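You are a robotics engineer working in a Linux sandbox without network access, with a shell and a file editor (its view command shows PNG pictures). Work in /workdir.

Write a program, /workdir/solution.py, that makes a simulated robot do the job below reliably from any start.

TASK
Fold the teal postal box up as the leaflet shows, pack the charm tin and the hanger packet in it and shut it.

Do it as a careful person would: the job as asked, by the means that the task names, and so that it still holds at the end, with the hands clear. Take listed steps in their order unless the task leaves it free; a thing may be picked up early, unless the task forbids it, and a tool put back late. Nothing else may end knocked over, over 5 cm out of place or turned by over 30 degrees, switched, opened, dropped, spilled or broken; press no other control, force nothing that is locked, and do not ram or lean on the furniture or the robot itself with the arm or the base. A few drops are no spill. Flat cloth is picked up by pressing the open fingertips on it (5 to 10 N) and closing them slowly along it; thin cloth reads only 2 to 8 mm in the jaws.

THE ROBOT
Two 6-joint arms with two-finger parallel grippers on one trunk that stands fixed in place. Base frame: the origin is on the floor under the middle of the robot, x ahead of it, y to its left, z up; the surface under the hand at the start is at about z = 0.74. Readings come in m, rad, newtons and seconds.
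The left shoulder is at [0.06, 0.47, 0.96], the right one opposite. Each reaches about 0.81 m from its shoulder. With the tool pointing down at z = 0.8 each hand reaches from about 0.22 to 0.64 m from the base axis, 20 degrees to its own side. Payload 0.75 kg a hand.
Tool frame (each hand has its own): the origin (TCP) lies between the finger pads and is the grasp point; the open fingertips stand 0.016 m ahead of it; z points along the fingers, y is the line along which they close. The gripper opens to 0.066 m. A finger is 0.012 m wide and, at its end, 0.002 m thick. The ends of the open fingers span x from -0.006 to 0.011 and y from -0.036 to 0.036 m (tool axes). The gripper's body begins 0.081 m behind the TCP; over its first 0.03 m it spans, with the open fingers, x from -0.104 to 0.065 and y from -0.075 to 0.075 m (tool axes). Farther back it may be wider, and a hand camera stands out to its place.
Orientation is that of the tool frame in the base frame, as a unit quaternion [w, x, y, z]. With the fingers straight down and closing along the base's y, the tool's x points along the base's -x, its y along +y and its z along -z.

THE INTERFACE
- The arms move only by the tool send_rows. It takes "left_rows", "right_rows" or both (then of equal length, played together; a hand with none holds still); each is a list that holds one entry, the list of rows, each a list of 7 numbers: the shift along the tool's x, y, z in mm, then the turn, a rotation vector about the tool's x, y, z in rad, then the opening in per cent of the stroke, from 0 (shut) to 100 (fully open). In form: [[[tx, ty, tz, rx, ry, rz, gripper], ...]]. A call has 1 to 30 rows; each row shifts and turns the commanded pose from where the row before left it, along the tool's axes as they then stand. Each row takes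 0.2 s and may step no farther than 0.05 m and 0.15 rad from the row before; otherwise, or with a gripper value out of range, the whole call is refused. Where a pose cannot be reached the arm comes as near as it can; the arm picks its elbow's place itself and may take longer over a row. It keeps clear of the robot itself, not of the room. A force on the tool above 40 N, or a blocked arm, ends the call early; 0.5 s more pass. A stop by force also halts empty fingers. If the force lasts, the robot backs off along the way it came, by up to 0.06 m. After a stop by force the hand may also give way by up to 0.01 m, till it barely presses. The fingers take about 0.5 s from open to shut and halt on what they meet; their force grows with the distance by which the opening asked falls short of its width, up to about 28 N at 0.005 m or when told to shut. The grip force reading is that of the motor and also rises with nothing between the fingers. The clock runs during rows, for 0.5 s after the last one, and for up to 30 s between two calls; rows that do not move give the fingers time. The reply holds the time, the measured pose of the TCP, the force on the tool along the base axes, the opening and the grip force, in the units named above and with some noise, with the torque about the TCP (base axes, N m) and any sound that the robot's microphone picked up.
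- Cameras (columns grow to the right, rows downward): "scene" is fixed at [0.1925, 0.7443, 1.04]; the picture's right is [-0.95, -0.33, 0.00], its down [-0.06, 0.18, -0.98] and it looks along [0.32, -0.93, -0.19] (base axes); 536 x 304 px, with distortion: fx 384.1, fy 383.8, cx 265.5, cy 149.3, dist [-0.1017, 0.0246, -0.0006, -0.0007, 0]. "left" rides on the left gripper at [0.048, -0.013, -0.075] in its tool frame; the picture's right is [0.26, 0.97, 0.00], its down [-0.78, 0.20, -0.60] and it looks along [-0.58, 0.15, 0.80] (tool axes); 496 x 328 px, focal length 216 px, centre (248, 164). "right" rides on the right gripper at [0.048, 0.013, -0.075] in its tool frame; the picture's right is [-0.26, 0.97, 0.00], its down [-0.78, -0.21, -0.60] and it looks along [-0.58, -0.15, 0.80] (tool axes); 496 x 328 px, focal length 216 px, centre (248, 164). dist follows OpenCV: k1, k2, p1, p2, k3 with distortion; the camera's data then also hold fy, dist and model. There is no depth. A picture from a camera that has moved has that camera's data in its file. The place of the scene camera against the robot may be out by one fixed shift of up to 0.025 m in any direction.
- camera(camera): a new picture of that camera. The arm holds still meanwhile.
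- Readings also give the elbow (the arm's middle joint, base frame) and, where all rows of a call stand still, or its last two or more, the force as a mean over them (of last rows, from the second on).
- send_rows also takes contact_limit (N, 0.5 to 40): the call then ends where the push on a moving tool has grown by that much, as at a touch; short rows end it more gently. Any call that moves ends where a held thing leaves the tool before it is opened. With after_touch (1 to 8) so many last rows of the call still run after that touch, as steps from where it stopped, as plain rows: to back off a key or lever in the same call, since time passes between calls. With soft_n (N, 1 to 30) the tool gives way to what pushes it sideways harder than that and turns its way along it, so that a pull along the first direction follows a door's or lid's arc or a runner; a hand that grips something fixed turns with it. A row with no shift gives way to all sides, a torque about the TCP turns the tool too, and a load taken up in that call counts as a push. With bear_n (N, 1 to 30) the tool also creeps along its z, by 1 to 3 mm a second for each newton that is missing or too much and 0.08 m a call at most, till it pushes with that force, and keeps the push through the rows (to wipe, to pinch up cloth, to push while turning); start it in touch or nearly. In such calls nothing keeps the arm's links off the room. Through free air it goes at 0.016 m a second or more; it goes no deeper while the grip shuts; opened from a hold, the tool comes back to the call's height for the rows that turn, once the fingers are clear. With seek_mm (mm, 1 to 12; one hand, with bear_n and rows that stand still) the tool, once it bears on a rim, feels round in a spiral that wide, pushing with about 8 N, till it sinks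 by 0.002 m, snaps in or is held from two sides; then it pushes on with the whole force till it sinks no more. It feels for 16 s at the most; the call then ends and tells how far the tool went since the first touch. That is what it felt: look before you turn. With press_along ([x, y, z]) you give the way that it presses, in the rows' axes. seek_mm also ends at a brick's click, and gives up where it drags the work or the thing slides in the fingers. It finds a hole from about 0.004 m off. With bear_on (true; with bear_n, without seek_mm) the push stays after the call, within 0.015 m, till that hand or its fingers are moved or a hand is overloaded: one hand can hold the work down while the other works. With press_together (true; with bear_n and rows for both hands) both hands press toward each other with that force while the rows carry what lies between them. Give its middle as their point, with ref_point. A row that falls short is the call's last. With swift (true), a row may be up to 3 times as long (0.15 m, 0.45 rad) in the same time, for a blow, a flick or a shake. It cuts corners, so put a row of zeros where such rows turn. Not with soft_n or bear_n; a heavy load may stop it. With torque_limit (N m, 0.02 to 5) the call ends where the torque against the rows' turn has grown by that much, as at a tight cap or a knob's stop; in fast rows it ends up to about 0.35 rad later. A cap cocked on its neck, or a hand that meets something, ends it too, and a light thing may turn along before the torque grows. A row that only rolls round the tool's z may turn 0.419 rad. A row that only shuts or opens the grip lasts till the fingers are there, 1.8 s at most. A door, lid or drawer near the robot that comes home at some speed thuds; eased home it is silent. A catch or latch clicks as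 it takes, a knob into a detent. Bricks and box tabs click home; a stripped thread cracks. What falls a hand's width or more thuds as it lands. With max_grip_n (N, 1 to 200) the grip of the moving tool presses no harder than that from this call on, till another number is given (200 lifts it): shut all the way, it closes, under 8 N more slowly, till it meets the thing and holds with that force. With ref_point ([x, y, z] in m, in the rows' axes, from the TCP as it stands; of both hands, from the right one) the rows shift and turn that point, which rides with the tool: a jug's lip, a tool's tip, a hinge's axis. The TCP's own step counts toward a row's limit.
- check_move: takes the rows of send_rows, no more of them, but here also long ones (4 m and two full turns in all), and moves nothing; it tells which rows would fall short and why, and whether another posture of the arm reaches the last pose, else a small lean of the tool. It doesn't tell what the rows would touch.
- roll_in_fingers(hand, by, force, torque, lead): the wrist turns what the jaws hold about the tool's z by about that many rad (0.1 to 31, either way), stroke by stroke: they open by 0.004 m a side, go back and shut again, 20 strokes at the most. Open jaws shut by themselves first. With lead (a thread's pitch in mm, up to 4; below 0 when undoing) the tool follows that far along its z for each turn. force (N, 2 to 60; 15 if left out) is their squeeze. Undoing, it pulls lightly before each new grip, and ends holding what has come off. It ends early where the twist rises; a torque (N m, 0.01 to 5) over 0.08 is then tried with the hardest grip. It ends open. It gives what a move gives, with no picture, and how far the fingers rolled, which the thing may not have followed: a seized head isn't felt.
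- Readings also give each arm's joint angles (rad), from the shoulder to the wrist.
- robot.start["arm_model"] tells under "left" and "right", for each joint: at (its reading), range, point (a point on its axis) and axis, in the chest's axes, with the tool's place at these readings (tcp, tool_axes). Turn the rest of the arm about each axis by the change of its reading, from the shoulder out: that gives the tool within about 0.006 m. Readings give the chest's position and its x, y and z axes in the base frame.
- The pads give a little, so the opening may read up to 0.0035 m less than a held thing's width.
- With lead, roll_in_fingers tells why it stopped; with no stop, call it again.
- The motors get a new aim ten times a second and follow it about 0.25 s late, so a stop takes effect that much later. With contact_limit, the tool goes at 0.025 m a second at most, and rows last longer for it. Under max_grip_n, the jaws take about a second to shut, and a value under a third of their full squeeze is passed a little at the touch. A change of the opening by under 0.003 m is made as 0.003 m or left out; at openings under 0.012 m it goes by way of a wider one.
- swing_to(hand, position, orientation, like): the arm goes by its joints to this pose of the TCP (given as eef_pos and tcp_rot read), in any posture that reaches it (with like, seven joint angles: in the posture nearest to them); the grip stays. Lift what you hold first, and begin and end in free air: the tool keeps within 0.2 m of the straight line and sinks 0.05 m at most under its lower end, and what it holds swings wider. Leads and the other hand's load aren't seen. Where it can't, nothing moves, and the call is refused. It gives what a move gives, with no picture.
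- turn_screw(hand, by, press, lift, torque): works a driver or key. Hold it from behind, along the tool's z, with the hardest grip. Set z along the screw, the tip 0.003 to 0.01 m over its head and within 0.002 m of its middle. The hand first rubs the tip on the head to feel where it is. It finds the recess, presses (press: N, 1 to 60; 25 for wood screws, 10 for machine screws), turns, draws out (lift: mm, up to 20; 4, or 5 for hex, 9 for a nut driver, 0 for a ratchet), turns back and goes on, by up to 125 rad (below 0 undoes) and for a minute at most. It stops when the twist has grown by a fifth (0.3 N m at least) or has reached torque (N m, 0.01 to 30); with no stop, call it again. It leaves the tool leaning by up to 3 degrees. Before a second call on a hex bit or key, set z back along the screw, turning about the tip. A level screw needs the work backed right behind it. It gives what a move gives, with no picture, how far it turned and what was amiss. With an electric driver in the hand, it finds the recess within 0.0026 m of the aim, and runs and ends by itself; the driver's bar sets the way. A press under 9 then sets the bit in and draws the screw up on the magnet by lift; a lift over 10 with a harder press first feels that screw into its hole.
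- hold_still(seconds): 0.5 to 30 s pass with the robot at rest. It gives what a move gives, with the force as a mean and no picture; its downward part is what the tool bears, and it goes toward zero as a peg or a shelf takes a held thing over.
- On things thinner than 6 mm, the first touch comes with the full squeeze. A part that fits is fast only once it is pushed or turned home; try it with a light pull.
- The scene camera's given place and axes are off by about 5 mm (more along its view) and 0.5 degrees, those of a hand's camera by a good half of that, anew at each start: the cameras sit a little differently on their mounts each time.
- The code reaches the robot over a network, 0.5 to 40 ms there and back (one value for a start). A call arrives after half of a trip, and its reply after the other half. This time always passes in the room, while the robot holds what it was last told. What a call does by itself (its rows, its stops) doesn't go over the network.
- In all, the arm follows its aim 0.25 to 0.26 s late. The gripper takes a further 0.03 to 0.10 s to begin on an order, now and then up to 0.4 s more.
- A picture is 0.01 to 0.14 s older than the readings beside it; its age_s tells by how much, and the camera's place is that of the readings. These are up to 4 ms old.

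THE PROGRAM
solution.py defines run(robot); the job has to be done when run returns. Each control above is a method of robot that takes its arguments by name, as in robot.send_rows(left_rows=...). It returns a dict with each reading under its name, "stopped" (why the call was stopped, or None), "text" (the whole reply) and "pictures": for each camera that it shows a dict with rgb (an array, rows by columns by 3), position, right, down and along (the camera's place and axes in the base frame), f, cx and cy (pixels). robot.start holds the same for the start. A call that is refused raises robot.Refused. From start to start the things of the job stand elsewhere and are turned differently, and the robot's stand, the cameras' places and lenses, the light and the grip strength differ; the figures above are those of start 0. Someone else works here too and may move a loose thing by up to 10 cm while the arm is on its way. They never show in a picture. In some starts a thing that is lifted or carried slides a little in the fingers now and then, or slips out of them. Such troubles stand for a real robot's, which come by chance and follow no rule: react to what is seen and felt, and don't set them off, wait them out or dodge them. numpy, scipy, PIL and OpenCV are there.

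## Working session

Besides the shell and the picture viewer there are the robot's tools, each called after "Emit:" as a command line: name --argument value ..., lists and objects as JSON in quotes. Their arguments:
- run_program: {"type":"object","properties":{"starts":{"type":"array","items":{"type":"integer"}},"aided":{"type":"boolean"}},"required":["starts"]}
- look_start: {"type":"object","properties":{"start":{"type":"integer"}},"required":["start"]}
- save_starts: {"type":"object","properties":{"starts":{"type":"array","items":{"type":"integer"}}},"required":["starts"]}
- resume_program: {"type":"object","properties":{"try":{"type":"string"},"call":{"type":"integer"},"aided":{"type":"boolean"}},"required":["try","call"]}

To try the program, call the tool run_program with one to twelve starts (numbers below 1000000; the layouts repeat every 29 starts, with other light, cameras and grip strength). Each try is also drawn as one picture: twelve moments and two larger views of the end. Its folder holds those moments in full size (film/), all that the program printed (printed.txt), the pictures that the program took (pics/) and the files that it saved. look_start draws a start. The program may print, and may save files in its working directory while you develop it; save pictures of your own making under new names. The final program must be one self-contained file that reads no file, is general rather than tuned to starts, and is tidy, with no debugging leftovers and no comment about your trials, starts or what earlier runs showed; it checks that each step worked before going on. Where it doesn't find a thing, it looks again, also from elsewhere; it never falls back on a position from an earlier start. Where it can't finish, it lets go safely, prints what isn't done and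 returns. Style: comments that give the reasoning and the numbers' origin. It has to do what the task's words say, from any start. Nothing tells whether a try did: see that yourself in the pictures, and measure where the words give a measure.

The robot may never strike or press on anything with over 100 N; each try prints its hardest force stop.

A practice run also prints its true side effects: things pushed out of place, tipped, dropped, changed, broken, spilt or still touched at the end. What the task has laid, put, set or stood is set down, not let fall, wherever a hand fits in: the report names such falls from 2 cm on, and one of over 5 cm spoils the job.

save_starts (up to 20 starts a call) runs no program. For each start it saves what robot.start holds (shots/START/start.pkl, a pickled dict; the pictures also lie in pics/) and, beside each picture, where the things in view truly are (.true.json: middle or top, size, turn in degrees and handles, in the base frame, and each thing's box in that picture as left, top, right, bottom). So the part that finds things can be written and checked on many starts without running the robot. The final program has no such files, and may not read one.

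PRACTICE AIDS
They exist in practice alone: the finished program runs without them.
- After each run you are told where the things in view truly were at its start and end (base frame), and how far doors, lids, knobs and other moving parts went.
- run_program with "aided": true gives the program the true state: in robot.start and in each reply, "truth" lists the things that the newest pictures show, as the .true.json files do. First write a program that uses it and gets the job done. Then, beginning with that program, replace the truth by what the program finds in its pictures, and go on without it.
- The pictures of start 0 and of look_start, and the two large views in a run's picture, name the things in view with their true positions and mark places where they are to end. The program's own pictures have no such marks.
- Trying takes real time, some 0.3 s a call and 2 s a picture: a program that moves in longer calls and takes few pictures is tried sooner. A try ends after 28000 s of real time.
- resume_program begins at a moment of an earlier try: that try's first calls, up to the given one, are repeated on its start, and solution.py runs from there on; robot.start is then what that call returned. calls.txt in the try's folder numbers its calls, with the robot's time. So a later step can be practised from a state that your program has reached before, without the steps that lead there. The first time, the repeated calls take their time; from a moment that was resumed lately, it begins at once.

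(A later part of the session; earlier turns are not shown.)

```bash
cd /workdir && sed -n 481,960p solution.py
```

```text
            if h != view.camera:
                parts += HAND_BODY
            for part in parts:
                if h == view.camera:
                    tm, Rm = self.mount(h)
                    hulls = [view.project(part[k], tm, Rm) for k in (slice(0, 8), slice(4, 12), slice(8, 16))]
                    grow = 3
                else:
                    world = p + part @ R.T
                    if ((world - view.t) @ view.R[:, 2]).min() < 0.01:
                        continue
                    hulls, grow = [view.project(world)], 5
                for xy in hulls:
                    hull = cv2.convexHull(np.clip(xy, -5000, 5000).round().astype(np.int32))
                    cv2.fillConvexPoly(free, hull, 0)
                    cv2.polylines(free, [hull], True, 0, grow)
        view.free = free

    def fit_mount(self, hand, views):
        """The fingers' dark outline tells where the camera sits on its hand."""
        i = self.ARM[hand] + 6
        prior = np.diag(self.info)[i:i + 6].copy()
        for reach in (16, 10, 6, 4, 3, 3):
            t, R = self.mount(hand)
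            rows, errors = [], []
            for view in views:
                bright = np.log(view.light + 30)
                for side in (-1, 1):
                    corners = finger(view.arms[hand][3], side)
                    xy = view.project(corners, t, R)
                    hull = cv2.convexHull(xy.astype(np.float32), returnPoints=False)[:, 0]
                    for a, b in np.sort(np.column_stack([hull, np.roll(hull, -1)])):
                        if a > 3 or np.linalg.norm(xy[a] - xy[b]) < 5:
                            continue
                        s = np.linspace(0.25, 0.75, 4) if b < 4 else np.linspace(0.03, 0.85, 10)
                        points = corners[a] + np.outer(s, corners[b] - corners[a])
                        n = unit((xy[b] - xy[a])[::-1] * [1, -1])
                        n = np.tile(n * np.sign(n @ (xy[a] - xy.mean(0))), (len(s), 1))
                        at = view.project(points, t, R)
                        rough, size, _, _ = find_step(bright, at, n, reach, rising=True)
                        fine = find_step(view.light, at + n * rough[:, None], n, 1, rising=True)[0]
                        g = pixel_gradient(view, points, n, t, R)
                        rows.append(-np.hstack([g, np.cross(points - t, g)])[size > 0.6])
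                        errors.append((rough + fine)[size > 0.6])
            A, e = np.vstack(rows), np.concatenate(errors)
            step = np.zeros(6)
            for _ in range(6):
                w = 1 / (1 + ((e - A @ step) / max(0.5, reach / 5)) ** 2) / len(views) / 0.3
                H = (A.T * w) @ A
                step = np.linalg.solve(H + np.diag(prior), (A.T * w) @ e - prior * self.x[i:i + 6])
            self.x[i:i + 6] += step
        self.info[i:i + 6, i:i + 6] += H
        self.mean[i:i + 6] = self.x[i:i + 6]

    def outline(self, view, box, reach):
        """Compare the box's edges with the picture: offsets in px and their derivatives. Across each edge the model
        gives a profile of teal and not teal (a step, or a brown rim on teal), which is slid along the picture's."""
        frames = box.frames()
        Rs, ts = (np.array([f[i] for f in frames.values()])[EDGE_PANEL] for i in (0, 1))
        points, along, jut = (np.einsum("nij,nj->ni", Rs, local) for local in (EDGE_POINT, EDGE_ALONG, EDGE_JUT))
        points += ts
        xy = view.project(points)
        k = np.flatnonzero(((points - view.t) @ view.R[:, 2] > 0.02) & (sample(view.free, xy) > 0.99))
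        sight = points[k] - view.t
        sight -= Rs[k, :, 2] * np.sign((sight * Rs[k, :, 2]).sum(1))[:, None] * CARD / 2
        k = k[cast(frames, view.t, sight)[0] < 1 + 0.003 / np.linalg.norm(sight, axis=1)]
        n = (view.project(points[k] + along[k] * 1e-3) - xy[k])[:, ::-1] * [1, -1]
        n /= np.linalg.norm(n, axis=1)[:, None] + 1e-12

        def across(half):
            return xy[k, None] + n[:, None] * np.arange(-half, half + 0.1, 0.5)[:, None]

        model = ndimage.gaussian_filter1d(cast(frames, view.t, view.rays(across(4)))[1] * 1.0, 2.0, mode="nearest")
        keep = (np.ptp(model[:, 3:-3], axis=1) > 0.3) & (sample(view.free, across(6)[:, ::6]) > 0.99).all(1)
        keep &= ((sample(view.light, across(4)) < 110) * model).sum(1) < 2
        k, n, model = k[keep], n[keep], model[keep]
        line = across(4.5 + reach)
        seen = sliding_window_view(np.where(sample(view.free, line) > 0.99, sample(view.teal, line), np.nan), 17, axis=1)
        shape = model - model.mean(1, keepdims=True)
        gain = np.nan_to_num(np.einsum("nij,nj->ni", seen, shape) / (shape ** 2).sum(1, keepdims=True))
        shifts = np.arange(-reach, reach + 0.1, 0.5)
        i, j = np.arange(len(k)), (gain[:, 1:-1] * (1 - 0.25 * np.abs(shifts) / reach)).argmax(1) + 1
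        before, best, after = gain[i, j - 1], gain[i, j], gain[i, j + 1]
        offset = shifts[j - 1] + np.clip(0.25 * (after - before) / np.maximum(2 * best - before - after, 1e-6), -0.5, 0.5)
        level = seen[i, j].mean(1) - best * model.mean(1)
        good = (best > 0.15) & (level < 0.1) & (level + best > 0.12) & (best * shape.std(1) > 0.7 * seen[i, j].std(1))
        g = pixel_gradient(view, points[k], n, view.t, view.R)
        offset -= (g * jut[k]).sum(1)
        view.edges = EDGE_PANEL[k], good & (np.abs(offset) < 1.2), xy[k] + n * offset[:, None]
        k, g = k[good], g[good]
        by_camera = -np.hstack([g, np.cross(points[k] - view.t, g)])
        by_box = np.zeros((len(k), len(box.x)))
        by_box[:, :3], by_box[:, 3:6] = g, np.cross(points[k] - box.x[:3], g)
        for j, name in enumerate(HINGES):
            R, t = frames[name]
            lever = points[k] - (t + R @ PANELS[name].hinge)
            by_box[:, 6 + j] = np.cross(lever, g) @ (R @ PANELS[name].axis) * MOVES[EDGE_PANEL[k], j]
        return offset[good], by_camera, by_box

    def fit(self, views, box, spread, reaches=(8, 5, 3, 2, 2), slip=(0.0005, 0.0015), learn=False):
        """Fit box (and, with learn, the calibration) to the views; spread: the prior's sigmas for box.x. Edges are sought
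        within fewer px each round. match is the share of the visible edges that the pictures bear out."""
        start, start_x = box.x.copy(), (self.mean if learn else self.x).copy()
        box = box.copy()
        nb, nc = len(box.x), self.COUNT
        prior = np.zeros((nb + nc + 6 * len(views),) * 2)
        prior[:nb, :nb] = np.diag(1 / np.asarray(spread) ** 2)
        prior[nb:nb + nc, nb:nb + nc] = self.info * (1 if learn else 1e6)
        prior[nb + nc:, nb + nc:] = np.diag(np.tile(np.repeat(1 / np.square(slip), 3), len(views)))
        for view in views:
            self.mask(view)
        for reach in reaches:
            blocks, errors = [], []
            for i, view in enumerate(views):
                J = self.place(view)
                e, by_camera, by_box = self.outline(view, box, reach)
                A = np.zeros((len(e), len(prior)))
                A[:, :nb], A[:, nb:nb + nc] = by_box, by_camera @ J
                A[:, nb + nc + 6 * i:][:, :6] = by_camera
                blocks.append(A)
                errors.append(e)
            A, e = np.vstack(blocks), np.concatenate(errors)
            now = np.concatenate([box.x - start, self.x - start_x] + [view.slip for view in views])
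            step = np.zeros(len(prior))
            for scale in np.array([1.5, 1, 0.6, 0.4, 0.3]) * max(reach, 2):
                w = 1 / (1 + ((e - A @ step) / scale) ** 2) ** 2
                H = (A.T * w) @ A + prior
                step = np.linalg.solve(H, (A.T * w) @ e - prior @ now)
            box.x += step[:nb]
            self.x += step[nb:nb + nc]
            for i, view in enumerate(views):
                view.slip = view.slip + step[nb + nc + 6 * i:][:6]
        for view in views:
            self.place(view)
            self.outline(view, box, 2)
        panels, matched = (np.concatenate([view.edges[i] for view in views]) for i in (0, 1))
        box.match = matched.sum() / max(1, len(matched))
        box.matches = {name: (matched[panels == k].sum() + 3) / ((panels == k).sum() + 3) for k, name in enumerate(PANELS)}
        return box


def pixel_gradient(view, points, normals, t, R):
    """How many px each point's image moves along its normal for a metre of the point's motion."""
    base = view.project(points, t, R)
    return np.column_stack([((view.project(points + d * 1e-4, t, R) - base) * normals).sum(1) for d in np.eye(3)]) * 1e4


def spread(shift=0.003, yaw=1.0, others=0.01, **creases):
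    """Prior sigmas: metres for the place on the table, degrees for yaw and creases."""
    return np.r_[shift, shift, 1e-4, 1e-3, 1e-3, np.radians([yaw] + [creases.get(n, others) for n in HINGES])]


# ---------------------------------------------------------------- reading the box's state from pictures
def agreement(views, box, stride=1):
    """About how many teal pixels the box covers, less the others that it covers."""
    frames = box.frames()
    return sum(view.agreement(frames, stride) for view in views)


def shift_to_fit(views, box, steps):
    """Shift and turn the box on the table, by these steps in mm, for as long as it then covers more teal."""
    for step in steps:
        stride = 4 if step > 8 else 2
        best, turn = agreement(views, box, stride), step / 150
        for _ in range(6):
            options = []
            for du, dv, dyaw in np.vstack([np.eye(3), -np.eye(3)]):
                options.append(box.copy())
                options[-1].x[:2] = box.at(du * step + dyaw * turn * 40, dv * step, 0)[:2]
                options[-1].x[5] += dyaw * turn
            scores = [agreement(views, option, stride) for option in options]
            if max(scores) <= best:
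                break
            best, box = max(scores), options[np.argmax(scores)]
    return box


# The states that the front and the back chain of panels spring back to at the stages of their folding.
RESTS = {"front": [dict(front=f, top=t, inner=i)
                   for f, t, i in ((50, 3, 1), (50, 57, 35), (50, 57, 60), (88, 95, 62), (89, 80, 99))],
         "back": [dict(back=b, lid=l) for b, l in ((0, 14), (17, 27), (35, 40), (52, 55), (87, 70), (87, 95))]}


def swing_to_fit(views, box, name):
    """Try one crease at all its angles, also with the next panel of its chain keeping its direction."""
    angles = np.arange(-60 if "ear" in name else 0, 130, 5.0)
    options = [box.copy(**rest) for rest in RESTS.get(name, [])] + [box.copy(**{name: angle}) for angle in angles]
    for child in ("top", "inner", "lid", "flap"):
        if PANELS[child].parent == name:
            both = box[name] + box[child]
            options += [box.copy(**{name: angle, child: both - angle}) for angle in angles if -5 < both - angle < 125]
    options.sort(key=lambda option: -agreement(views, option, 2))
    options = [option.copy(**{name: option[name] + d}) for option in options[:3] for d in (-1.7, 0, 1.7)]
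    return max([box] + options, key=lambda option: agreement(views, option) + 15 * len(views) * (option is box))


def read_box(eyes, views, before, expected):
    """The box's state after a step that was to take it from before to expected, and may have ended anywhere."""
    def blend(place, share):
        box = place.copy()
        box.x[6:] = before.x[6:] + (expected.x[6:] - before.x[6:]) * share
        return box

    def refine(box):
        fixed = [name for name in HINGES if abs(box[name]) < 1.5 and abs(expected[name]) < 1.5]
        if box.rolled():
            box, fixed = box.copy(**LATCHED), fixed + list(LATCHED)
        return eyes.fit(views, box, spread(0.005, 2, 3, **dict.fromkeys(fixed, 0.3)), (5, 3, 2, 2))

    guesses = [blend(place, share) for place in (before, expected) for share in (0, 0.5, 1)]
    box = max(guesses, key=lambda guess: agreement(views, guess, 4))
    box = shift_to_fit(views, box, (32, 16, 8, 4))
    box = max((blend(box, share) for share in np.linspace(0, 1, 11)), key=lambda b: agreement(views, b, 2))
    box = refine(shift_to_fit(views, box, (4, 2)))
    doubtful = {name for name in HINGES if abs(box[name] - expected[name]) > 8}
    for _ in range(3):
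        doubtful.update(*(lineage(name) for name in HINGES if box.matches[name] < 0.5))
        swung = box
        for name in HINGES:
            latched = before.rolled() and name in LATCHED and box.matches["front"] + box.matches["inner"] > 0.5
            if name in doubtful and not latched:
                swung = swing_to_fit(views, swung, name)
        if np.abs(swung.x - box.x).max() < 0.05:
            break
        box = refine(swung)
    return box


def find_box(views, before, expected):
    """A rough fit where neither the box's place nor its state is as expected: any likely state at any likely place."""
    states = [before, expected] + [expected.copy(**rest) for rest in RESTS["back"] if before.rolled()]
    places = [before, search_blank(views, before)[1], search_blank(views, expected)[1]]
    boxes = []
    for state, place in product(states, places):
        box = state.copy()
        box.x[:6] = place.x[:6]
        boxes.append(shift_to_fit(views, box, (32, 16)))
    return max(boxes, key=lambda box: agreement(views, box, 2))


# ---------------------------------------------------------------- what lies on the table
THING_HEIGHT = 0.017  # of the tin (50 mm across) and of the packet (53 by 36 mm) alike


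def _round(radius):
    return np.array([(np.cos(a), np.sin(a)) for a in np.linspace(0, 2 * np.pi, 24, endpoint=False)]) * radius


class Thing:
    """The tin or the packet: the lines on its top, its width and length, and where its foot was last seen."""

    def __init__(self, name, width, length, lines):
        self.name, self.width, self.length, self.lines, self.round = name, width, length, lines, width == length
        self.radius = np.linalg.norm(lines[0], axis=1).max()
        self.place, self.turn = None, 0.0

    def grips(self):
        """The headings that the fingers can close across, each with what is then between them."""
        if self.round:
            return [(heading, self.width) for heading in range(0, 360, 30)]
        return [(np.degrees(self.turn) + 90 * k, (self.width, self.length)[k % 2]) for k in range(4)]

    def outline(self, place, turn):
        corners = np.pad(self.lines[0], ((0, 0), (0, 1)))
        return place + np.vstack([corners + (np.roll(corners, 1, 0) - corners) * s for s in np.arange(0, 1, 0.2)]) @ rz(turn).T

    def gap(self, points):
        off = points - self.place
        aside = cKDTree(self.outline(0, self.turn)[:, :2]).query(off[:, :2])[0]
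        aside[np.hypot(off[:, 0], off[:, 1]) < self.width / 2] = 0
        return np.hypot(aside, np.maximum(off[:, 2] - THING_HEIGHT, 0)).min()


def things_to_pack():
    return [Thing("charm tin", 0.050, 0.050, [_round(0.0245), _round(0.019)]),
            Thing("hanger packet", 0.036, 0.053, [np.array([(-1, -1), (1, -1), (1, 1), (-1, 1)]) * (0.026, 0.0175)])]


class Plan:
    """A level square of cells onto which pictures are laid."""

    def __init__(self, centre, half, cell, z):
        counts = [int(h / cell) for h in np.broadcast_to(half, 2)]
        gx, gy = np.meshgrid(*(c + np.arange(-n, n + 1) * cell for c, n in zip(centre, counts)))
        self.points, self.cell = np.stack([gx, gy, np.full_like(gx, z)], -1), cell

    def lay(self, view, image):
        """The image's values at the cells; NaN where the view doesn't show them."""
        xy = view.project(self.points).astype(np.float32)
        shown = cv2.remap(view.free, xy, None, cv2.INTER_LINEAR) > 0.99
        shown &= ((self.points - view.t) @ view.R[:, 2] > 0.02) & (self.points[..., 0] > STAND[0])
        values = cv2.remap(image, xy, None, cv2.INTER_LINEAR)
        values[~shown] = np.nan
        return values

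    def colour_steps(self, view, blur):
        """How brightness, red against blue and green against both change from cell to cell along x and y."""
        mix = np.array([[0.1, 0.1, 0.1], [1, 0, -1], [-1.2, 2, -0.8]], np.float32)
        colour = cv2.GaussianBlur(self.lay(view, np.log(view.smooth + 8) @ mix.T), (5, 5), blur)
        return np.stack(np.gradient(colour, axis=(1, 0)), -1)

    def best_fit(self, evidence, shapes):
        """Slide each (turn, shape) over the evidence: the best score, its place and turn."""
        best = -np.inf, None, None
        for turn, shape in shapes:
            scores = cv2.matchTemplate(evidence.astype(np.float32), shape.astype(np.float32), cv2.TM_CCORR)
            _, score, _, (i, j) = cv2.minMaxLoc(scores)
            if score > best[0]:
                best = score, self.points[j + len(shape) // 2, i + len(shape) // 2], turn
        return best

    def pixels(self, corners, turn, size):
        """Corners turned about the middle of a template, in OpenCV's sixteenths of a cell."""
        return ((corners[:, :2] @ rz(turn)[:2, :2].T / self.cell + size) * 16).round().astype(np.int32)


def mean_of(layers, weights=None):
    """Mean over the views that show a cell; 0 where none does."""
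    layers = np.array(layers)
    weights = np.ones(len(layers)) if weights is None else np.asarray(weights)
    known = ~np.isnan(layers) * weights.reshape(-1, *[1] * (layers.ndim - 1))
    return (np.nan_to_num(layers) * known).sum(0) / np.maximum(known.sum(0), 1e-9)


def search_blank(views, near=None, radius=0.25, turns=range(0, 360, 4)):
    """Lay the shape of the panels that lie flat over the teal in the pictures: (score, Box)."""
    plan = Plan((0.4, 0) if near is None else near.x, radius + 0.24, 0.004, TABLE + CARD)
    votes = [np.where(v.teal > 0.17, 1, np.where(v.light > 150, -1, np.nan)).astype(np.float32) for v in views]
    evidence = mean_of([plan.lay(view, vote) for view, vote in zip(views, votes)])
    flat = [p for n, p in PANELS.items() if near is None or all(abs(near[m]) < 20 for m in lineage(n))]

    def shape(turn):
        image = np.zeros((121, 121), np.float32)
        for panel in flat:
            cv2.fillConvexPoly(image, plan.pixels(panel.corners, turn, 60), 1, shift=4)
        return turn, image / image.sum()

    score, place, turn = plan.best_fit(evidence, map(shape, np.radians(turns) + (0 if near is None else near.x[5])))
    return score, Box(*place[:2], turn)


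def search_thing(thing, views, centre, half, allowed, z=TABLE):
    """Lay the lines of the thing's top over the edges in the pictures: (score, foot point, turn)."""
    plan = Plan(centre, np.add(half, 0.033), 0.0015, z + THING_HEIGHT)
    layers = []
    for view in views:
        steps = plan.colour_steps(view, 0.7) * [[3], [1], [1]]
        xx, yy, xy = (steps[..., 0] ** 2).sum(-1), (steps[..., 1] ** 2).sum(-1), steps.prod(-1).sum(-1)
        # An edge's direction as a doubled angle, so that it counts the same whichever side is the brighter.
        layers.append(np.dstack([np.dstack([xx - yy, 2 * xy]) / (xx + yy + 0.03 ** 2)[..., None],
                                 plan.lay(view, view.teal) > 0.17]))
        layers[-1][np.isnan(xx)] = np.nan
    evidence = mean_of(layers)
    evidence[~allowed(plan.points)] = 0, 0, 1

    def shape(turn):
        image = np.zeros((45, 45, 3), np.float32)
        for corners in thing.lines:
            xy = plan.pixels(corners, turn, 22)
            for a, b in zip(xy, np.roll(xy, 1, 0)):
                twice = 2 * np.arctan2(*(b - a)[::-1])
                cv2.line(image, tuple(a), tuple(b), (-np.cos(twice), -np.sin(twice), 0), 1, shift=4)
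        inside = cv2.fillConvexPoly(np.zeros((45, 45)), plan.pixels(thing.lines[0] * 0.8, turn, 22), 1, shift=4)
        image /= np.linalg.norm(image, axis=-1).sum()
        image[..., 2] = -inside / inside.sum()
        return turn, image

    turns = [0] if thing.round else range(0, 180, 3 if np.max(half) < 0.05 else 12)
    score, place, turn = plan.best_fit(evidence, map(shape, np.radians(turns)))
    return score, place - Z * THING_HEIGHT, turn


class Site:
    """The table's near, left and right edges and the leaflet's foot, each as (outward direction, distance)."""

    def __init__(self, views, box):
        centre = box.at(0, 42, 0)
        plan = Plan(centre, 0.7, 0.005, TABLE)
        steps = mean_of([plan.colour_steps(view, 1.0) for view in views])
        steps[cv2.dilate(np.uint8(mean_of([plan.lay(v, v.teal) for v in views]) > 0.1), np.ones((5, 5))) > 0] = 0
        steps = (steps / np.sqrt((steps ** 2).sum((2, 3), keepdims=True) + 0.02 ** 2)).astype(np.float32)

        def line(heading, length, paler=False):
            """The straight colour step of this length that stands out most, going this way from the blank."""
            n = rot(Z, heading)[:, 0]
            upright = cv2.getRotationMatrix2D((140, 140), heading, 1)
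            across = cv2.warpAffine((steps @ n[:2]).astype(np.float32), upright, (281, 281))
            along = ndimage.uniform_filter1d(across, int(length / plan.cell), axis=0)[95:186, 160:]
            strength = (-along[..., 1] if paler else np.linalg.norm(along, axis=-1)).max(0)
            first = (strength > 0.75 * strength.max()).argmax()
            first += strength[first:first + 3].argmax()
            return strength[first], n, n @ centre + (20 + first) * plan.cell

        # The three edges stand square to each other; the leaflet stands at the far side and is paler than the wood.
        self.edges = max(([line(heading + side, 0.4) for side in (90, 180, 270)] for heading in range(-56, 57, 2)),
                         key=lambda lines: sum(strength for strength, _, _ in lines))
        heading = np.degrees(np.arctan2(*-self.edges[1][1][1::-1]))
        self.leaflet = max((line(heading + turn, 0.42, True) for turn in range(-16, 17, 2)), key=lambda found: found[0])

    def inside(self, points, near=True):
        """How far the points lie inside the table's edges, with or without the near one, and the leaflet's foot."""
        edges = self.edges if near else self.edges[::2]
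        return np.min([d - points @ n for _, n, d in edges + [self.leaflet]], axis=0)

    def gap_to_leaflet(self, points):
        """The leaflet leans back by 19 degrees and its top is 0.265 m over the table."""
        _, n, d = self.leaflet
        height = points[..., 2] - TABLE
        return np.maximum((d + 0.34 * height - points @ n) * 0.94, height - 0.265).min()


# ---------------------------------------------------------------- moving the arms
# The force readings are drowned in the joints' friction. So forces are set through the joints' springs instead, by
# commanding a pose beyond the true one, and contact is told from where the fingertips come to rest.
STROKE = 0.066
TIP = vec(0.0034, 0, 0.0161)  # the middle of the fingers' ends in the tool frame
STIFFNESS = vec(100, 320, 240, 25, 130, 25)  # N m per rad at each joint, as measured by pressing on the table
SAG = np.radians([0, 1.05, 0.8, 4, 3, 0])  # how far each joint droops per unit of weight(), as measured in free air


class Setback(Exception):
    """A step can't go on as planned; the hands back off and the program looks again."""


class Stopped(Setback):
    """The robot ended a move early."""


def between(a, b, s):
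    return a[0] + (b[0] - a[0]) * s, a[1] @ expm(logm(a[1].T @ b[1]) * s)


def weight(hand, q):
    """The moment of the upper arm, the forearm and the hand about each joint, in m times their share of mass."""
    _, R, axes, points = fk(hand, q, True)
    links = (1, 0.5, points[1:3].mean(0)), (2, 1.0, points[2:4].mean(0)), (5, 1.3, points[3] + R[:, 2] * 0.08)
    return sum(mass * (np.cross(Z, middle - points) * axes).sum(1) * (np.arange(6) <= last) for last, mass, middle in links)


class Arm:
    """What the program keeps track of for one arm."""

    def __init__(self, hand, width):
        self.hand, self.width = hand, width
        self.q = self.aim = self.command = None  # joint angles and true pose aimed at, and the pose asked of the robot
        self.drag = np.zeros(3)  # which way friction holds back waist, shoulder and elbow, -1 to 1
        self.bias = np.zeros(3)  # what else they are found to trail by
        self.push = np.zeros(3)  # the force wanted at the fingertips
        self.pushing = np.zeros(3)  # the force commanded so far; it follows push by 3 N a row
        self.unsure = True  # whether command may differ from the robot's own

    def trail(self):
        """How far each joint comes to rest from its command."""
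        load = weight(self.hand, self.q)
        lag = SAG * load
        lag[:3] += self.bias + self.drag * np.radians([0.12, 0.33 + 0.4 * abs(load[1]), 0.38])
        return lag


class Rig:
    """The robot, moved in true poses (position, axes) and with forces."""

    def __init__(self, robot):
        self.robot, self.reading, self.clicks = robot, robot.start, 0
        self.eyes = Eyes()
        self.arms = {h: Arm(h, self.width(h)) for h in HANDS}
        for h in HANDS:
            self.resync(h)

    def read(self, hand):
        return np.array(self.reading[hand + "_eef_pos"]), from_quat(self.reading[hand + "_tcp_rot"])

    def joints(self, hand):
        return np.delete(self.reading[hand + "_joint angles"], 2)

    def width(self, hand):
        return self.reading[hand + "_grip_width"]

    def pose(self, hand):
        return self.eyes.true_pose(hand, *self.read(hand), self.joints(hand))
```

```bash
cd /workdir && sed -n 961,1440p solution.py
```

```text
    def resync(self, hand):
        """Start afresh from where the arm is."""
        arm = self.arms[hand]
        arm.q, arm.aim, arm.unsure = self.joints(hand), self.pose(hand), True
        arm.drag, arm.bias, arm.push, arm.pushing = np.zeros((4, 3))
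        arm.command = fk(hand, arm.q - arm.trail())

    def restate(self, hand):
        """After a row fell short the robot's commanded pose isn't known; an absolute move makes it known again."""
        p, R = self.arms[hand].command
        try:
            self.reading = self.call("swing_to", hand=hand, position=p.tolist(), orientation=to_quat(R),
                                     like=list(self.reading[hand + "_joint angles"]))
            self.arms[hand].unsure = False
        except self.robot.Refused:
            pass

    def _command(self, hand, pose):
        """The pose to ask for so that the hand truly comes to rest at pose."""
        arm = self.arms[hand]
        q = min((wrap(ik(hand, *pose, flip)[0] - self.eyes.offsets(hand) - arm.q) for flip in (False, True)),
                key=lambda step: np.abs(step).sum()) + arm.q
        q[[3, 5]] = np.clip(q[[3, 5]], -3.03, 3.03)
        dq = q - arm.q
        arm.drag = np.clip(arm.drag - dq[:3] / 0.001, -1, 1)
        arm.bias = arm.bias * np.exp(-np.abs(dq[:5]).max() / 0.3)
        arm.q, arm.aim = q, pose
        q = q - arm.trail()
        change = arm.push - arm.pushing
        arm.pushing = arm.pushing + change * min(1, 3 / (np.linalg.norm(change) + 1e-9))
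        p, R, axes, points = fk(hand, q, True)
        q += np.cross(axes, p + R[:, 2] * 0.016 - points) @ arm.pushing / STIFFNESS
        return fk(hand, q)

    def play(self, paths, widths=None, pushes=None, **options):
        """Run the hands along lists of true poses, one row each."""
        count = len(next(iter(paths.values())))
        widths = {h: np.broadcast_to((widths or {}).get(h, self.arms[h].width), count) for h in paths}
        pushes = {h: np.broadcast_to((pushes or {}).get(h, self.arms[h].push), (count, 3)) for h in paths}
        extra = max(0, max(self.ramp(h) for h in paths) - count)
        pushes = {h: np.pad(f, ((0, extra), (0, 0)), "edge") for h, f in pushes.items()}
        paths = {h: path + path[-1:] * extra for h, path in paths.items()}
        widths = {h: np.pad(w, (0, extra), "edge") for h, w in widths.items()}
        count += extra
        for first in range(0, count, 30):
            rows = {}
            for h, path in paths.items():
                arm, out = self.arms[h], []
                for pose, arm.width, arm.push in list(zip(path, widths[h], pushes[h]))[first:first + 30]:
                    (p0, R0), (p1, R1) = arm.command, self._command(h, pose)
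                    # A row may step 0.05 m and 0.15 rad; what is beyond that is made up in the next one.
                    need = max(np.linalg.norm(p1 - p0) / 0.049, np.linalg.norm(logm(R0.T @ R1)) / 0.149)
                    arm.command = p1, R1 = between((p0, R0), (p1, R1), 1 / max(1, need))
                    opening = np.clip(100 * arm.width / STROKE, 0, 100)
                    out.append([float(v) for v in (*(R0.T @ (p1 - p0) * 1000), *logm(R0.T @ R1), opening)])
                rows[h + "_rows"] = [out]
            try:
                self.reading = self.call("send_rows", **rows, **options)
                why = self.reading["stopped"]
            except self.robot.Refused as refusal:
                why = "refused: %s" % refusal
            if why or "out of reach" in self.reading["text"]:
                # A stop resets the commands of both arms, also of one that only holds.
                for h in HANDS if why else paths:
                    self.resync(h)
                raise Stopped(why or "a pose was out of reach")

    def ramp(self, hand):
        """How many rows the force needs to reach what is wanted."""
        return int(np.ceil(np.linalg.norm(self.arms[hand].push - self.arms[hand].pushing) / 3 - 1e-6))

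    def bear(self, pushes):
        """Change the forces that the hands put on what they touch, without moving them."""
        for h, push in pushes.items():
            self.arms[h].push = push
        self.play({h: [self.arms[h].aim] for h in pushes})

    def call(self, name, **args):
        reply = getattr(self.robot, name)(**args)
        self.clicks += str(reply.get("heard")).count("click")
        return reply

    def move(self, ways, step=0.025, turn=0.11, widths=None, rows=1, **options):
        """Go through each hand's list of poses in straight lines, at most step m and turn rad a row."""
        ways = {h: [self.arms[h].aim] + (w if isinstance(w, list) else [w]) for h, w in ways.items()}
        paths = {h: [] for h in ways}
        for i in range(len(next(iter(ways.values()))) - 1):
            count = max(rows, *(int(np.ceil(max(np.linalg.norm(w[i + 1][0] - w[i][0]) / step,
                                                np.linalg.norm(logm(w[i][1].T @ w[i + 1][1])) / turn)))
                                for w in ways.values()))
            for h, w in ways.items():
                paths[h] += [between(w[i], w[i + 1], (k + 1) / count) for k in range(count)]
        self.play(paths, widths, **options)

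    def route(self, hand, pose):
        """Poses along the straight line in joint space, which stays clear of the wrist's singular stretch."""
        start, end = self.arms[hand].q + self.eyes.offsets(hand), ik(hand, *pose)[0]
        count = int(np.abs(end - start).max() / 0.25) + 2
        return [fk(hand, start + (end - start) * (k + 1) / count) for k in range(count)]

    def travel(self, poses, widths=None, **options):
        """A long move through free air; where the hands would come near each other, one goes after the other."""
        for h in poses:
            if self.arms[h].unsure:
                self.restate(h)
        routes = {h: self.route(h, pose) for h, pose in poses.items()}

        def in_turn(waiting):
            ways = {h: [self.arms[h].aim] * len(routes[HANDS[h == "left"]]) * (h == waiting) + r for h, r in routes.items()}
            count = max(len(way) for way in ways.values())
            return {h: way + way[-1:] * (count - len(way)) for h, way in ways.items()}

        def gap(ways):
            return min(0.03, *(gap_between(*(hand_points(pose, STROKE)[::3] for pose in pair)) for pair in zip(*ways.values())))

        self.move(max(map(in_turn, (None,) + HANDS), key=gap) if len(poses) > 1 else routes, 0.035, 0.12, widths, **options)

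    def error(self, hand):
        """How far the fingertips are from their aim."""
        return tip_of(self.pose(hand)) - tip_of(self.arms[hand].aim)

    def give(self, hand):
        """How far the fingertips give way to a newton, by the joints' springs (3 x 3)."""
        p, R, axes, points = fk(hand, self.joints(hand), True)
        J = np.cross(axes, p + R[:, 2] * 0.016 - points)
        return (J.T / STIFFNESS) @ J

    def follow(self, hand, poses, widths, normals, force, most=18.0, holder=None):
        """Push a panel round its crease. The crease's force is only roughly known and the arm is soft, so after
        each pose the push along the panel's normal is changed by what makes up the finger's lag. Returns that push."""
        arm = self.arms[hand]
        for pose, width, normal in zip(poses, widths, normals):
            for _ in range(3):
                arm.push = normal * force
                dragged = self.error(holder) * [1, 1, 0] if holder else 0
                self.squeeze(hand, (pose[0] + dragged, pose[1]), width, 0.006, 1)
                lag = -self.error(hand) @ normal
                force = np.clip(force + np.clip(0.7 * lag / (normal @ self.give(hand) @ normal), -3, 3), 0, most)
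                if lag < 0.003:
                    break
            if self.error(hand) @ normal < -0.012 or np.linalg.norm(self.error(hand)) > 0.02:
                raise Setback("a panel doesn't give way")
        return force

    def trim(self, hand):
        """In free air, what is left of the fingertips' error is made up by waist, shoulder and elbow."""
        arm = self.arms[hand]
        p, R, axes, points = fk(hand, self.joints(hand), True)
        off = np.linalg.solve(np.cross(axes[:3], tip_of((p, R)) - points[:3]).T, self.error(hand))
        arm.bias = np.clip(arm.bias + 0.7 * off, -0.012, 0.012)
        arm.drag = np.where(np.abs(off) > 0.001, np.sign(off), arm.drag)

    def settle(self, *hands, within=0.0013, tries=4):
        for _ in range(tries):
            off = [h for h in hands if np.linalg.norm(self.error(h)) > within]
            if not off:
                return True
            for h in off:
                self.trim(h)
            self.play({h: [self.arms[h].aim] for h in off})
        return all(np.linalg.norm(self.error(h)) < 2 * within for h in hands)

    def grip(self, hand, width, **options):
        self.play({hand: [self.arms[hand].aim] * 2}, {hand: width}, **options)

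    def squeeze(self, hand, pose, width, step=0.004, rows=3, **options):
        """A slow move with card between the jaws. As the card gives way, the robot may take it for lost and stop."""
        pushes = {h: arm.push for h, arm in self.arms.items()}
        for tries_left in (2, 1, 0):
            try:
                return self.move({hand: pose}, step, widths={hand: width}, rows=rows, **options)
            except Stopped as stop:
                if "left the tool" not in str(stop) or not tries_left:
                    raise
                for h in HANDS:
                    self.restate(h)
                self.bear(pushes)

    def look(self, camera):
        return View(camera, self.call("camera", camera=camera)["pictures"][camera], self.reading)


def tip_pose(point, R, width=0.0, side=0):
    """The tool pose that puts a fingertip's inner edge (side -1 or 1; 0: the shut pair's end) at point."""
    return point - R @ (TIP + Y * side * width / 2), R


def tip_of(pose):
    return pose[0] + pose[1] @ TIP


def lowest(R, width):
    """How far the fingers' lowest corner lies under the tool's origin."""
    return -min((finger(width, s, True) @ R[2]).min() for s in (-1, 1))


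# ---------------------------------------------------------------- room to move
# The joints' ranges from arm_model, less a margin; the wrist's bend is also kept off its singular straight posture.
LIMITS = np.array([[-3.05, -1.82, 0.035, -3.05, 0.2, -3.05], [3.05, 1.22, 3.1, 3.05, 2.2, 3.05]])
STAND = 0.165, 0.835  # the robot keeps its hands out of what lies nearer than this x and lower than this z


def hand_points(pose, width):
    return pose[0] + np.vstack([BODY_SKIN, finger_skin(width)]) @ pose[1].T


def gap_to_box(points, box, skip=()):
    gaps = [1.0]
    for name, (R, t) in box.frames().items():
        if name in skip:
            continue
        panel, q = PANELS[name], (points - t) @ R
        aside = (q @ panel.normals.T - (panel.normals * panel.corners).sum(1)).max(1)
        gaps.append(np.hypot(np.maximum(aside, 0), q[:, 2]).min() - CARD / 2)
    return min(gaps)


def gap_to_stand(points):
    return np.maximum(points[:, 0] - STAND[0], points[:, 2] - STAND[1]).min()


def joint_margin(hand, pose):
    """Least distance of a joint from its end in rad; a nearly stretched arm counts as one at its end."""
    q, reach = ik(hand, *pose)
    return min((q - LIMITS[0]).min(), (LIMITS[1] - q).min(), (UPPER + FORE - reach) * 10)


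def drawn_in(hand, p, R):
    """The pose, moved toward the shoulder by as much as keeps the arm from being stretched."""
    return p + unit((SHOULDER[hand] - p) * [1, 1, 0]) * max(0, ik(hand, p, R)[1] - (UPPER + FORE - 0.007)), R


def gap_between(points, others):
    return cKDTree(others).query(points)[0].min()


def touching(box, name, point, R, width, sides):
    """The tool pose in which these fingers touch the panel's outer face, their tip over point (u, v)."""
    panel, (A, t) = PANELS[name], box.frames()[name]
    p = tip_pose(box.on(name, *point), R, width, sides[0] if len(sides) == 1 else 0)[0]
    q = (p + finger_skin(width, sides, 0.0015) @ R.T - t) @ A
    over = (q @ panel.normals.T <= (panel.normals * panel.corners).sum(1)).all(1)
    return p - A[:, 2] * (q[over, 2].max() + CARD / 2), R


# ---------------------------------------------------------------- what all steps share
class Work:
    """Places on the box are given as (a, v, w) in mm: away from the robot, toward the lid, and over the table."""

    def __init__(self, rig):
        self.rig, self.things = rig, things_to_pack()
        self.box = self.seen = None  # the box as it should now be, and as it was last seen
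        self.site = self.carried = None
        self.middle = 0.0  # the y at which the box is worked on
        self.level = False  # whether a finger has felt the lid come down level

    def orient(self, yaw):
        """Fix which arm works at the lid and which at the front; everything after this is mirror-symmetric."""
        self.flip = 1 if np.cos(yaw) > 0 else -1
        self.lid_hand, self.front_hand = HANDS[::self.flip]
        self.far, self.near = "RL"[::self.flip]

    def at(self, a, v, w):
        return self.box.at(self.flip * a, v, w)

    def dir(self, a, v, w=0):
        return self.box.dir(self.flip * a, v, w)

    def local(self, p):
        return self.box.local(p) * [self.flip, 1, 1]

    def stance(self, lean_a, lean_v, camera):
        """Fingers down, the wrist leaning by these degrees along a and v, the camera facing this way (a, v)."""
        return frame(-self.dir(np.tan(np.radians(lean_a)), np.tan(np.radians(lean_v)), 1), x=self.dir(*camera))

    def other(self, hand):
        return HANDS[hand == "left"]

    def own(self, hand):
        """The direction along the box toward this arm's side."""
        return self.dir(0, 1 if hand == self.lid_hand else -1)

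    def rear_finger(self, R):
        """Which of the two fingers is the one toward the lid's end."""
        return (int(np.sign(R[:, 1] @ self.dir(0, 1))),)

    def flat_panels(self):
        frames = self.box.frames()
        return [n for n, (R, t) in frames.items() if (t + PANELS[n].corners @ R.T)[:, 2].max() < TABLE + 0.008]

    def placed(self, x, lid_y):
        """The box as it is, lying along y with its floor's middle at x and lid_y toward the lid's hand."""
        box = self.box.copy()
        box.x[[0, 1, 5]] = x, self.middle + self.flip * lid_y, np.pi * (self.flip < 0)
        return box

    def room(self, hand, pose, width=0.0):
        """How much room the arm has in this pose, in m; a joint's margin of 0.1 rad counts as 0.01 m."""
        asked = fk(hand, ik(hand, *pose)[0] - self.rig.eyes.offsets(hand))
        points = hand_points(pose, width)
        low = points[points[:, 2] < TABLE + 0.04]
        return min(joint_margin(hand, asked) / 10, gap_to_stand(hand_points(asked, width)) - 0.017, gap_to_stand(points),
                   self.site.gap_to_leaflet(points),
                   *(t.gap(low) for t in self.things if len(low) and t.place is not None and t is not self.carried))

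    def clearance(self, hand, stages, touches=(), others=None):
        """The least room over the stages (pose, box, opening): to joint ends, stand, table, box and the other hand's points."""
        least = np.inf
        for (a, _, _), (b, _, _) in zip(stages, stages[1:]):
            poses = [between(a, b, s) for s in np.linspace(0, 1, 6)]
            jump = np.abs(np.diff([ik(hand, *pose)[0] for pose in poses], axis=0)).max()
            least = min(least, (1 - jump) / 10, *(joint_margin(hand, pose) / 10 for pose in poses))
        for pose, box, width in stages:
            if least < -0.01:
                break
            body, fingers = (pose[0] + part @ pose[1].T for part in (BODY_SKIN, finger_skin(width)))
            least = min(least, self.room(hand, pose, width), body[:, 2].min() - TABLE - 0.005)
            if least > -0.01:
                least = min(least, gap_to_box(body, box) - 0.005, gap_to_box(fingers, box, touches) + 0.002)
            if least > -0.01 and others is not None:
                least = min(least, others.query(np.vstack([body, fingers]))[0].min() - 0.015)
        return least

    def choose(self, options, judge, enough=0.01):
        """The first option that leaves enough room, else the one that leaves most."""
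        best = -np.inf, None
        for option in options:
            score = judge(option)
            if score > best[0]:
                best = score, option
            if score >= enough:
                break
        if best[0] < -0.006:  # by then the margins in clearance() are used up
            raise Setback("no room for the hand")
        return best[1]

    def aside(self, hand, pose):
        """A waiting place on the arm's own side, clear of the box and the leaflet."""
        p, R = pose
        side = -SIGN[hand]
        p = vec(np.clip(p[0], 0.33, 0.42), self.middle + side * max(0.16, side * (p[1] - self.middle)), max(p[2], TABLE + 0.12))
        while gap_to_box(hand_points((p, R), STROKE), self.box) < 0.02:
            p = p + Z * 0.01
        return p - self.site.leaflet[1] * max(0, 0.03 - self.site.gap_to_leaflet(hand_points((p, R), STROKE))), R

    def idle(self, hand, poses):
        """Where this hand waits while the other goes through these poses: two hands' widths farther to its side."""
        side = -SIGN[hand]
        y = side * max(0.2 + side * self.middle, *(side * p[1] + 0.26 for p, _ in poses))
        return self.aside(hand, (vec(0.36, y, TABLE + 0.17), rot(Z, -side * 90) @ DOWN))

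    def over_all(self):
        """The height of the tool at which the fingers, 0.02 m longer, pass over the box even if the lid reads 7 degrees low."""
        return self.box.corners()[:, 2].max() + 0.04

    def withdraw(self, *hands):
        """Straight up out of the box, then toward the arm's own side."""
        rig, ways = self.rig, {}
        for h in hands:
            rig.arms[h].push = np.zeros(3)
            p, R = rig.arms[h].aim
            up, _ = drawn_in(h, vec(*p[:2], max(p[2], TABLE + 0.08, self.over_all())), R)
            waiting = self.aside(h, (up, R))
            ways[h] = [(p + (up - p) * 0.1, R), (up, R), waiting if joint_margin(h, waiting) > 0.05 else (up + Z * 0.04, R)]
        rig.move(ways)

    def approach(self, poses, widths, later=()):
        """From the arm's own side to just over these poses; a hand with none gets out of the way of the later ones."""
        rig = self.rig
        waiting = {h: self.aside(h, poses[h]) if h in poses else self.idle(h, later) for h in HANDS}
        rig.travel(waiting, widths, max_grip_n=200)  # 200 lifts the limit that an earlier grip has set
        rig.move({h: (vec(p[0], p[1], max(p[2] + 0.02, TABLE + 0.08)), R) for h, (p, R) in poses.items()})
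        self.glance(next(iter(poses)))

    def alight(self, hand, pose):
        """Go to a pose just over the table. The arm's error is made up higher, where the finger can't catch on it."""
        self.rig.move({hand: (pose[0] + Z * 0.012, pose[1])}, 0.012)
        self.rig.settle(hand, tries=3)
        self.rig.move({hand: pose}, 0.004)

    def recover(self):
        """Let go of whatever is held or pressed and get the hands clear."""
        rig = self.rig
        for _ in range(3):
            try:
                for h in HANDS:
                    rig.arms[h].aim, rig.arms[h].push = (rig.pose(h)[0], rig.arms[h].aim[1]), np.zeros(3)
                    if rig.width(h) > rig.arms[h].width + 0.0015:
                        rig.grip(h, min(rig.width(h) + 0.025, STROKE))
                rig.move({h: (arm.aim[0] - arm.aim[1][:, 2] * 0.02, arm.aim[1]) for h, arm in rig.arms.items()}, 0.005)
                self.withdraw(*HANDS)
                break
            except Stopped:
                continue
        self.carried = None

    def press(self, hand, point, R, width, force, over=0.008):
        """Come down on point, feel its true height and bear on it."""
        rig, arm = self.rig, self.rig.arms[hand]
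        drop = lowest(R, width) + (R @ TIP)[2]
        rig.move({hand: tip_pose(point + Z * (drop + over), R)}, 0.012, widths={hand: width})
        rig.settle(hand, tries=2)
        rig.move({hand: tip_pose(point + Z * (drop - 0.003), R)}, 0.003)
        rig.bear({hand: -Z * min(force, 9)})
        arm.push = -Z * force
        rig.move({hand: (arm.aim[0] + Z * min(rig.error(hand)[2], 0.004), R)}, rows=2)

    def release(self, hand, rise=0.03):
        """Take the force off first, so that the hand doesn't flick the box as it leaves."""
        arm = self.rig.arms[hand]
        arm.push = np.zeros(3)
        self.rig.move({hand: (arm.aim[0] + Z * 0.004, arm.aim[1])}, rows=2)
        self.rig.move({hand: (arm.aim[0] + Z * rise, arm.aim[1])})

    def hold(self, hand, pose, force, over=0.008):
        self.press(hand, tip_of(pose), pose[1], 0.0, force, over)

    def plan_hold(self, hand, places, stages, touches=None):
        """Where and how this hand bears on a flat panel, clear of the box in all its states and of the other hand."""
        own = 1 if hand == self.lid_hand else -1
        boxes = [box for _, box, _ in stages]
        others = cKDTree(np.vstack([hand_points(pose, width) for pose, _, width in stages]))

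        def pose_of(option):
            place, lean_v, lean_a, camera = option
            R = self.stance(lean_a, own * lean_v, (np.sin(np.radians(camera)), own * np.cos(np.radians(camera))))
            return tip_pose(self.at(*place, 2.8), R)

        def judge(option):
            return self.clearance(hand, [(pose_of(option), box, 0.0) for box in boxes], touches or self.flat_panels(), others)

        return pose_of(self.choose(product(places, (35, 25, 45, 15), (0, 15, -15), (-90, 90, 0, -45, 45, 180)), judge, 0.004))


# ---------------------------------------------------------------- folding
SET = 0.59  # the share of its greatest angle that a crease keeps
# The opening with which slanting fingers sit on the outer corner of the front wall, which is 9.5 mm thick. The load spreads
# them by 2 mm; any wider, the upper tip would drop inside the wall, and the jaws would lever the box over.
NOTCH = 0.008


class Arc:
    """Poses of the open gripper whose outer finger follows a panel round its crease."""

    def __init__(self, box, name, edge, side, width, lean_along, camera):
        R, t = box.frames()[PANELS[name].parent]
        self.centre, self.out = t + R @ PANELS[name].hinge, R @ PANELS[name].outward
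        self.along = np.cross(self.out, Z) * np.sign(np.cross(self.out, Z) @ side)
        self.edge, self.width, self.floor = edge, width, 0.0
        self.upright = rot(np.cross(Z, self.along), lean_along) @ frame(-Z, x=self.along * camera)

    def radial(self, angle):
        return self.out * np.cos(np.radians(angle)) + Z * np.sin(np.radians(angle))

    def pose(self, angle, radius, lean, along=0.0):
        """The pad's end at this place round the crease, its lowest corner level with the panel's underside."""
        R = rot(np.cross(Z, self.out), lean) @ self.upright
        end = finger(self.width, np.sign(R[:, 1] @ self.out))[:4] @ R.T
        lead = end.mean(0)
        lead = lead + self.out * ((end - lead) @ self.out).min() + Z * (end - lead)[:, 2].min()
        point = self.centre + self.along * along + self.radial(angle) * radius + Z * (self.floor - CARD / 2)
        return point - lead, R


class Folding(Work):
    """The creases take some 5 to 10 N at a wall's rim. The other hand holds the box down with about 20 N meanwhile, and each
    overbent crease is held for some seconds, since it takes its set only slowly."""

    def touch_down(self, hand, arc, lean, along):
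        """Set the finger on the table just outside the panel's edge and note how high the table feels."""
        rig = self.rig
        arc.floor = 0.004
        self.alight(hand, arc.pose(0, arc.edge + 0.008, lean, along))
        arc.floor, rig.arms[hand].push = 0.0, -Z * 9
        rig.move({hand: arc.pose(0, arc.edge + 0.008, lean, along)}, 0.002)
        arc.floor = rig.error(hand)[2]

    def lift(self, hand, arc, radius, leans, along, angles, preload):
        """Raise a panel by its edge, which the finger's pad presses toward the crease."""
```

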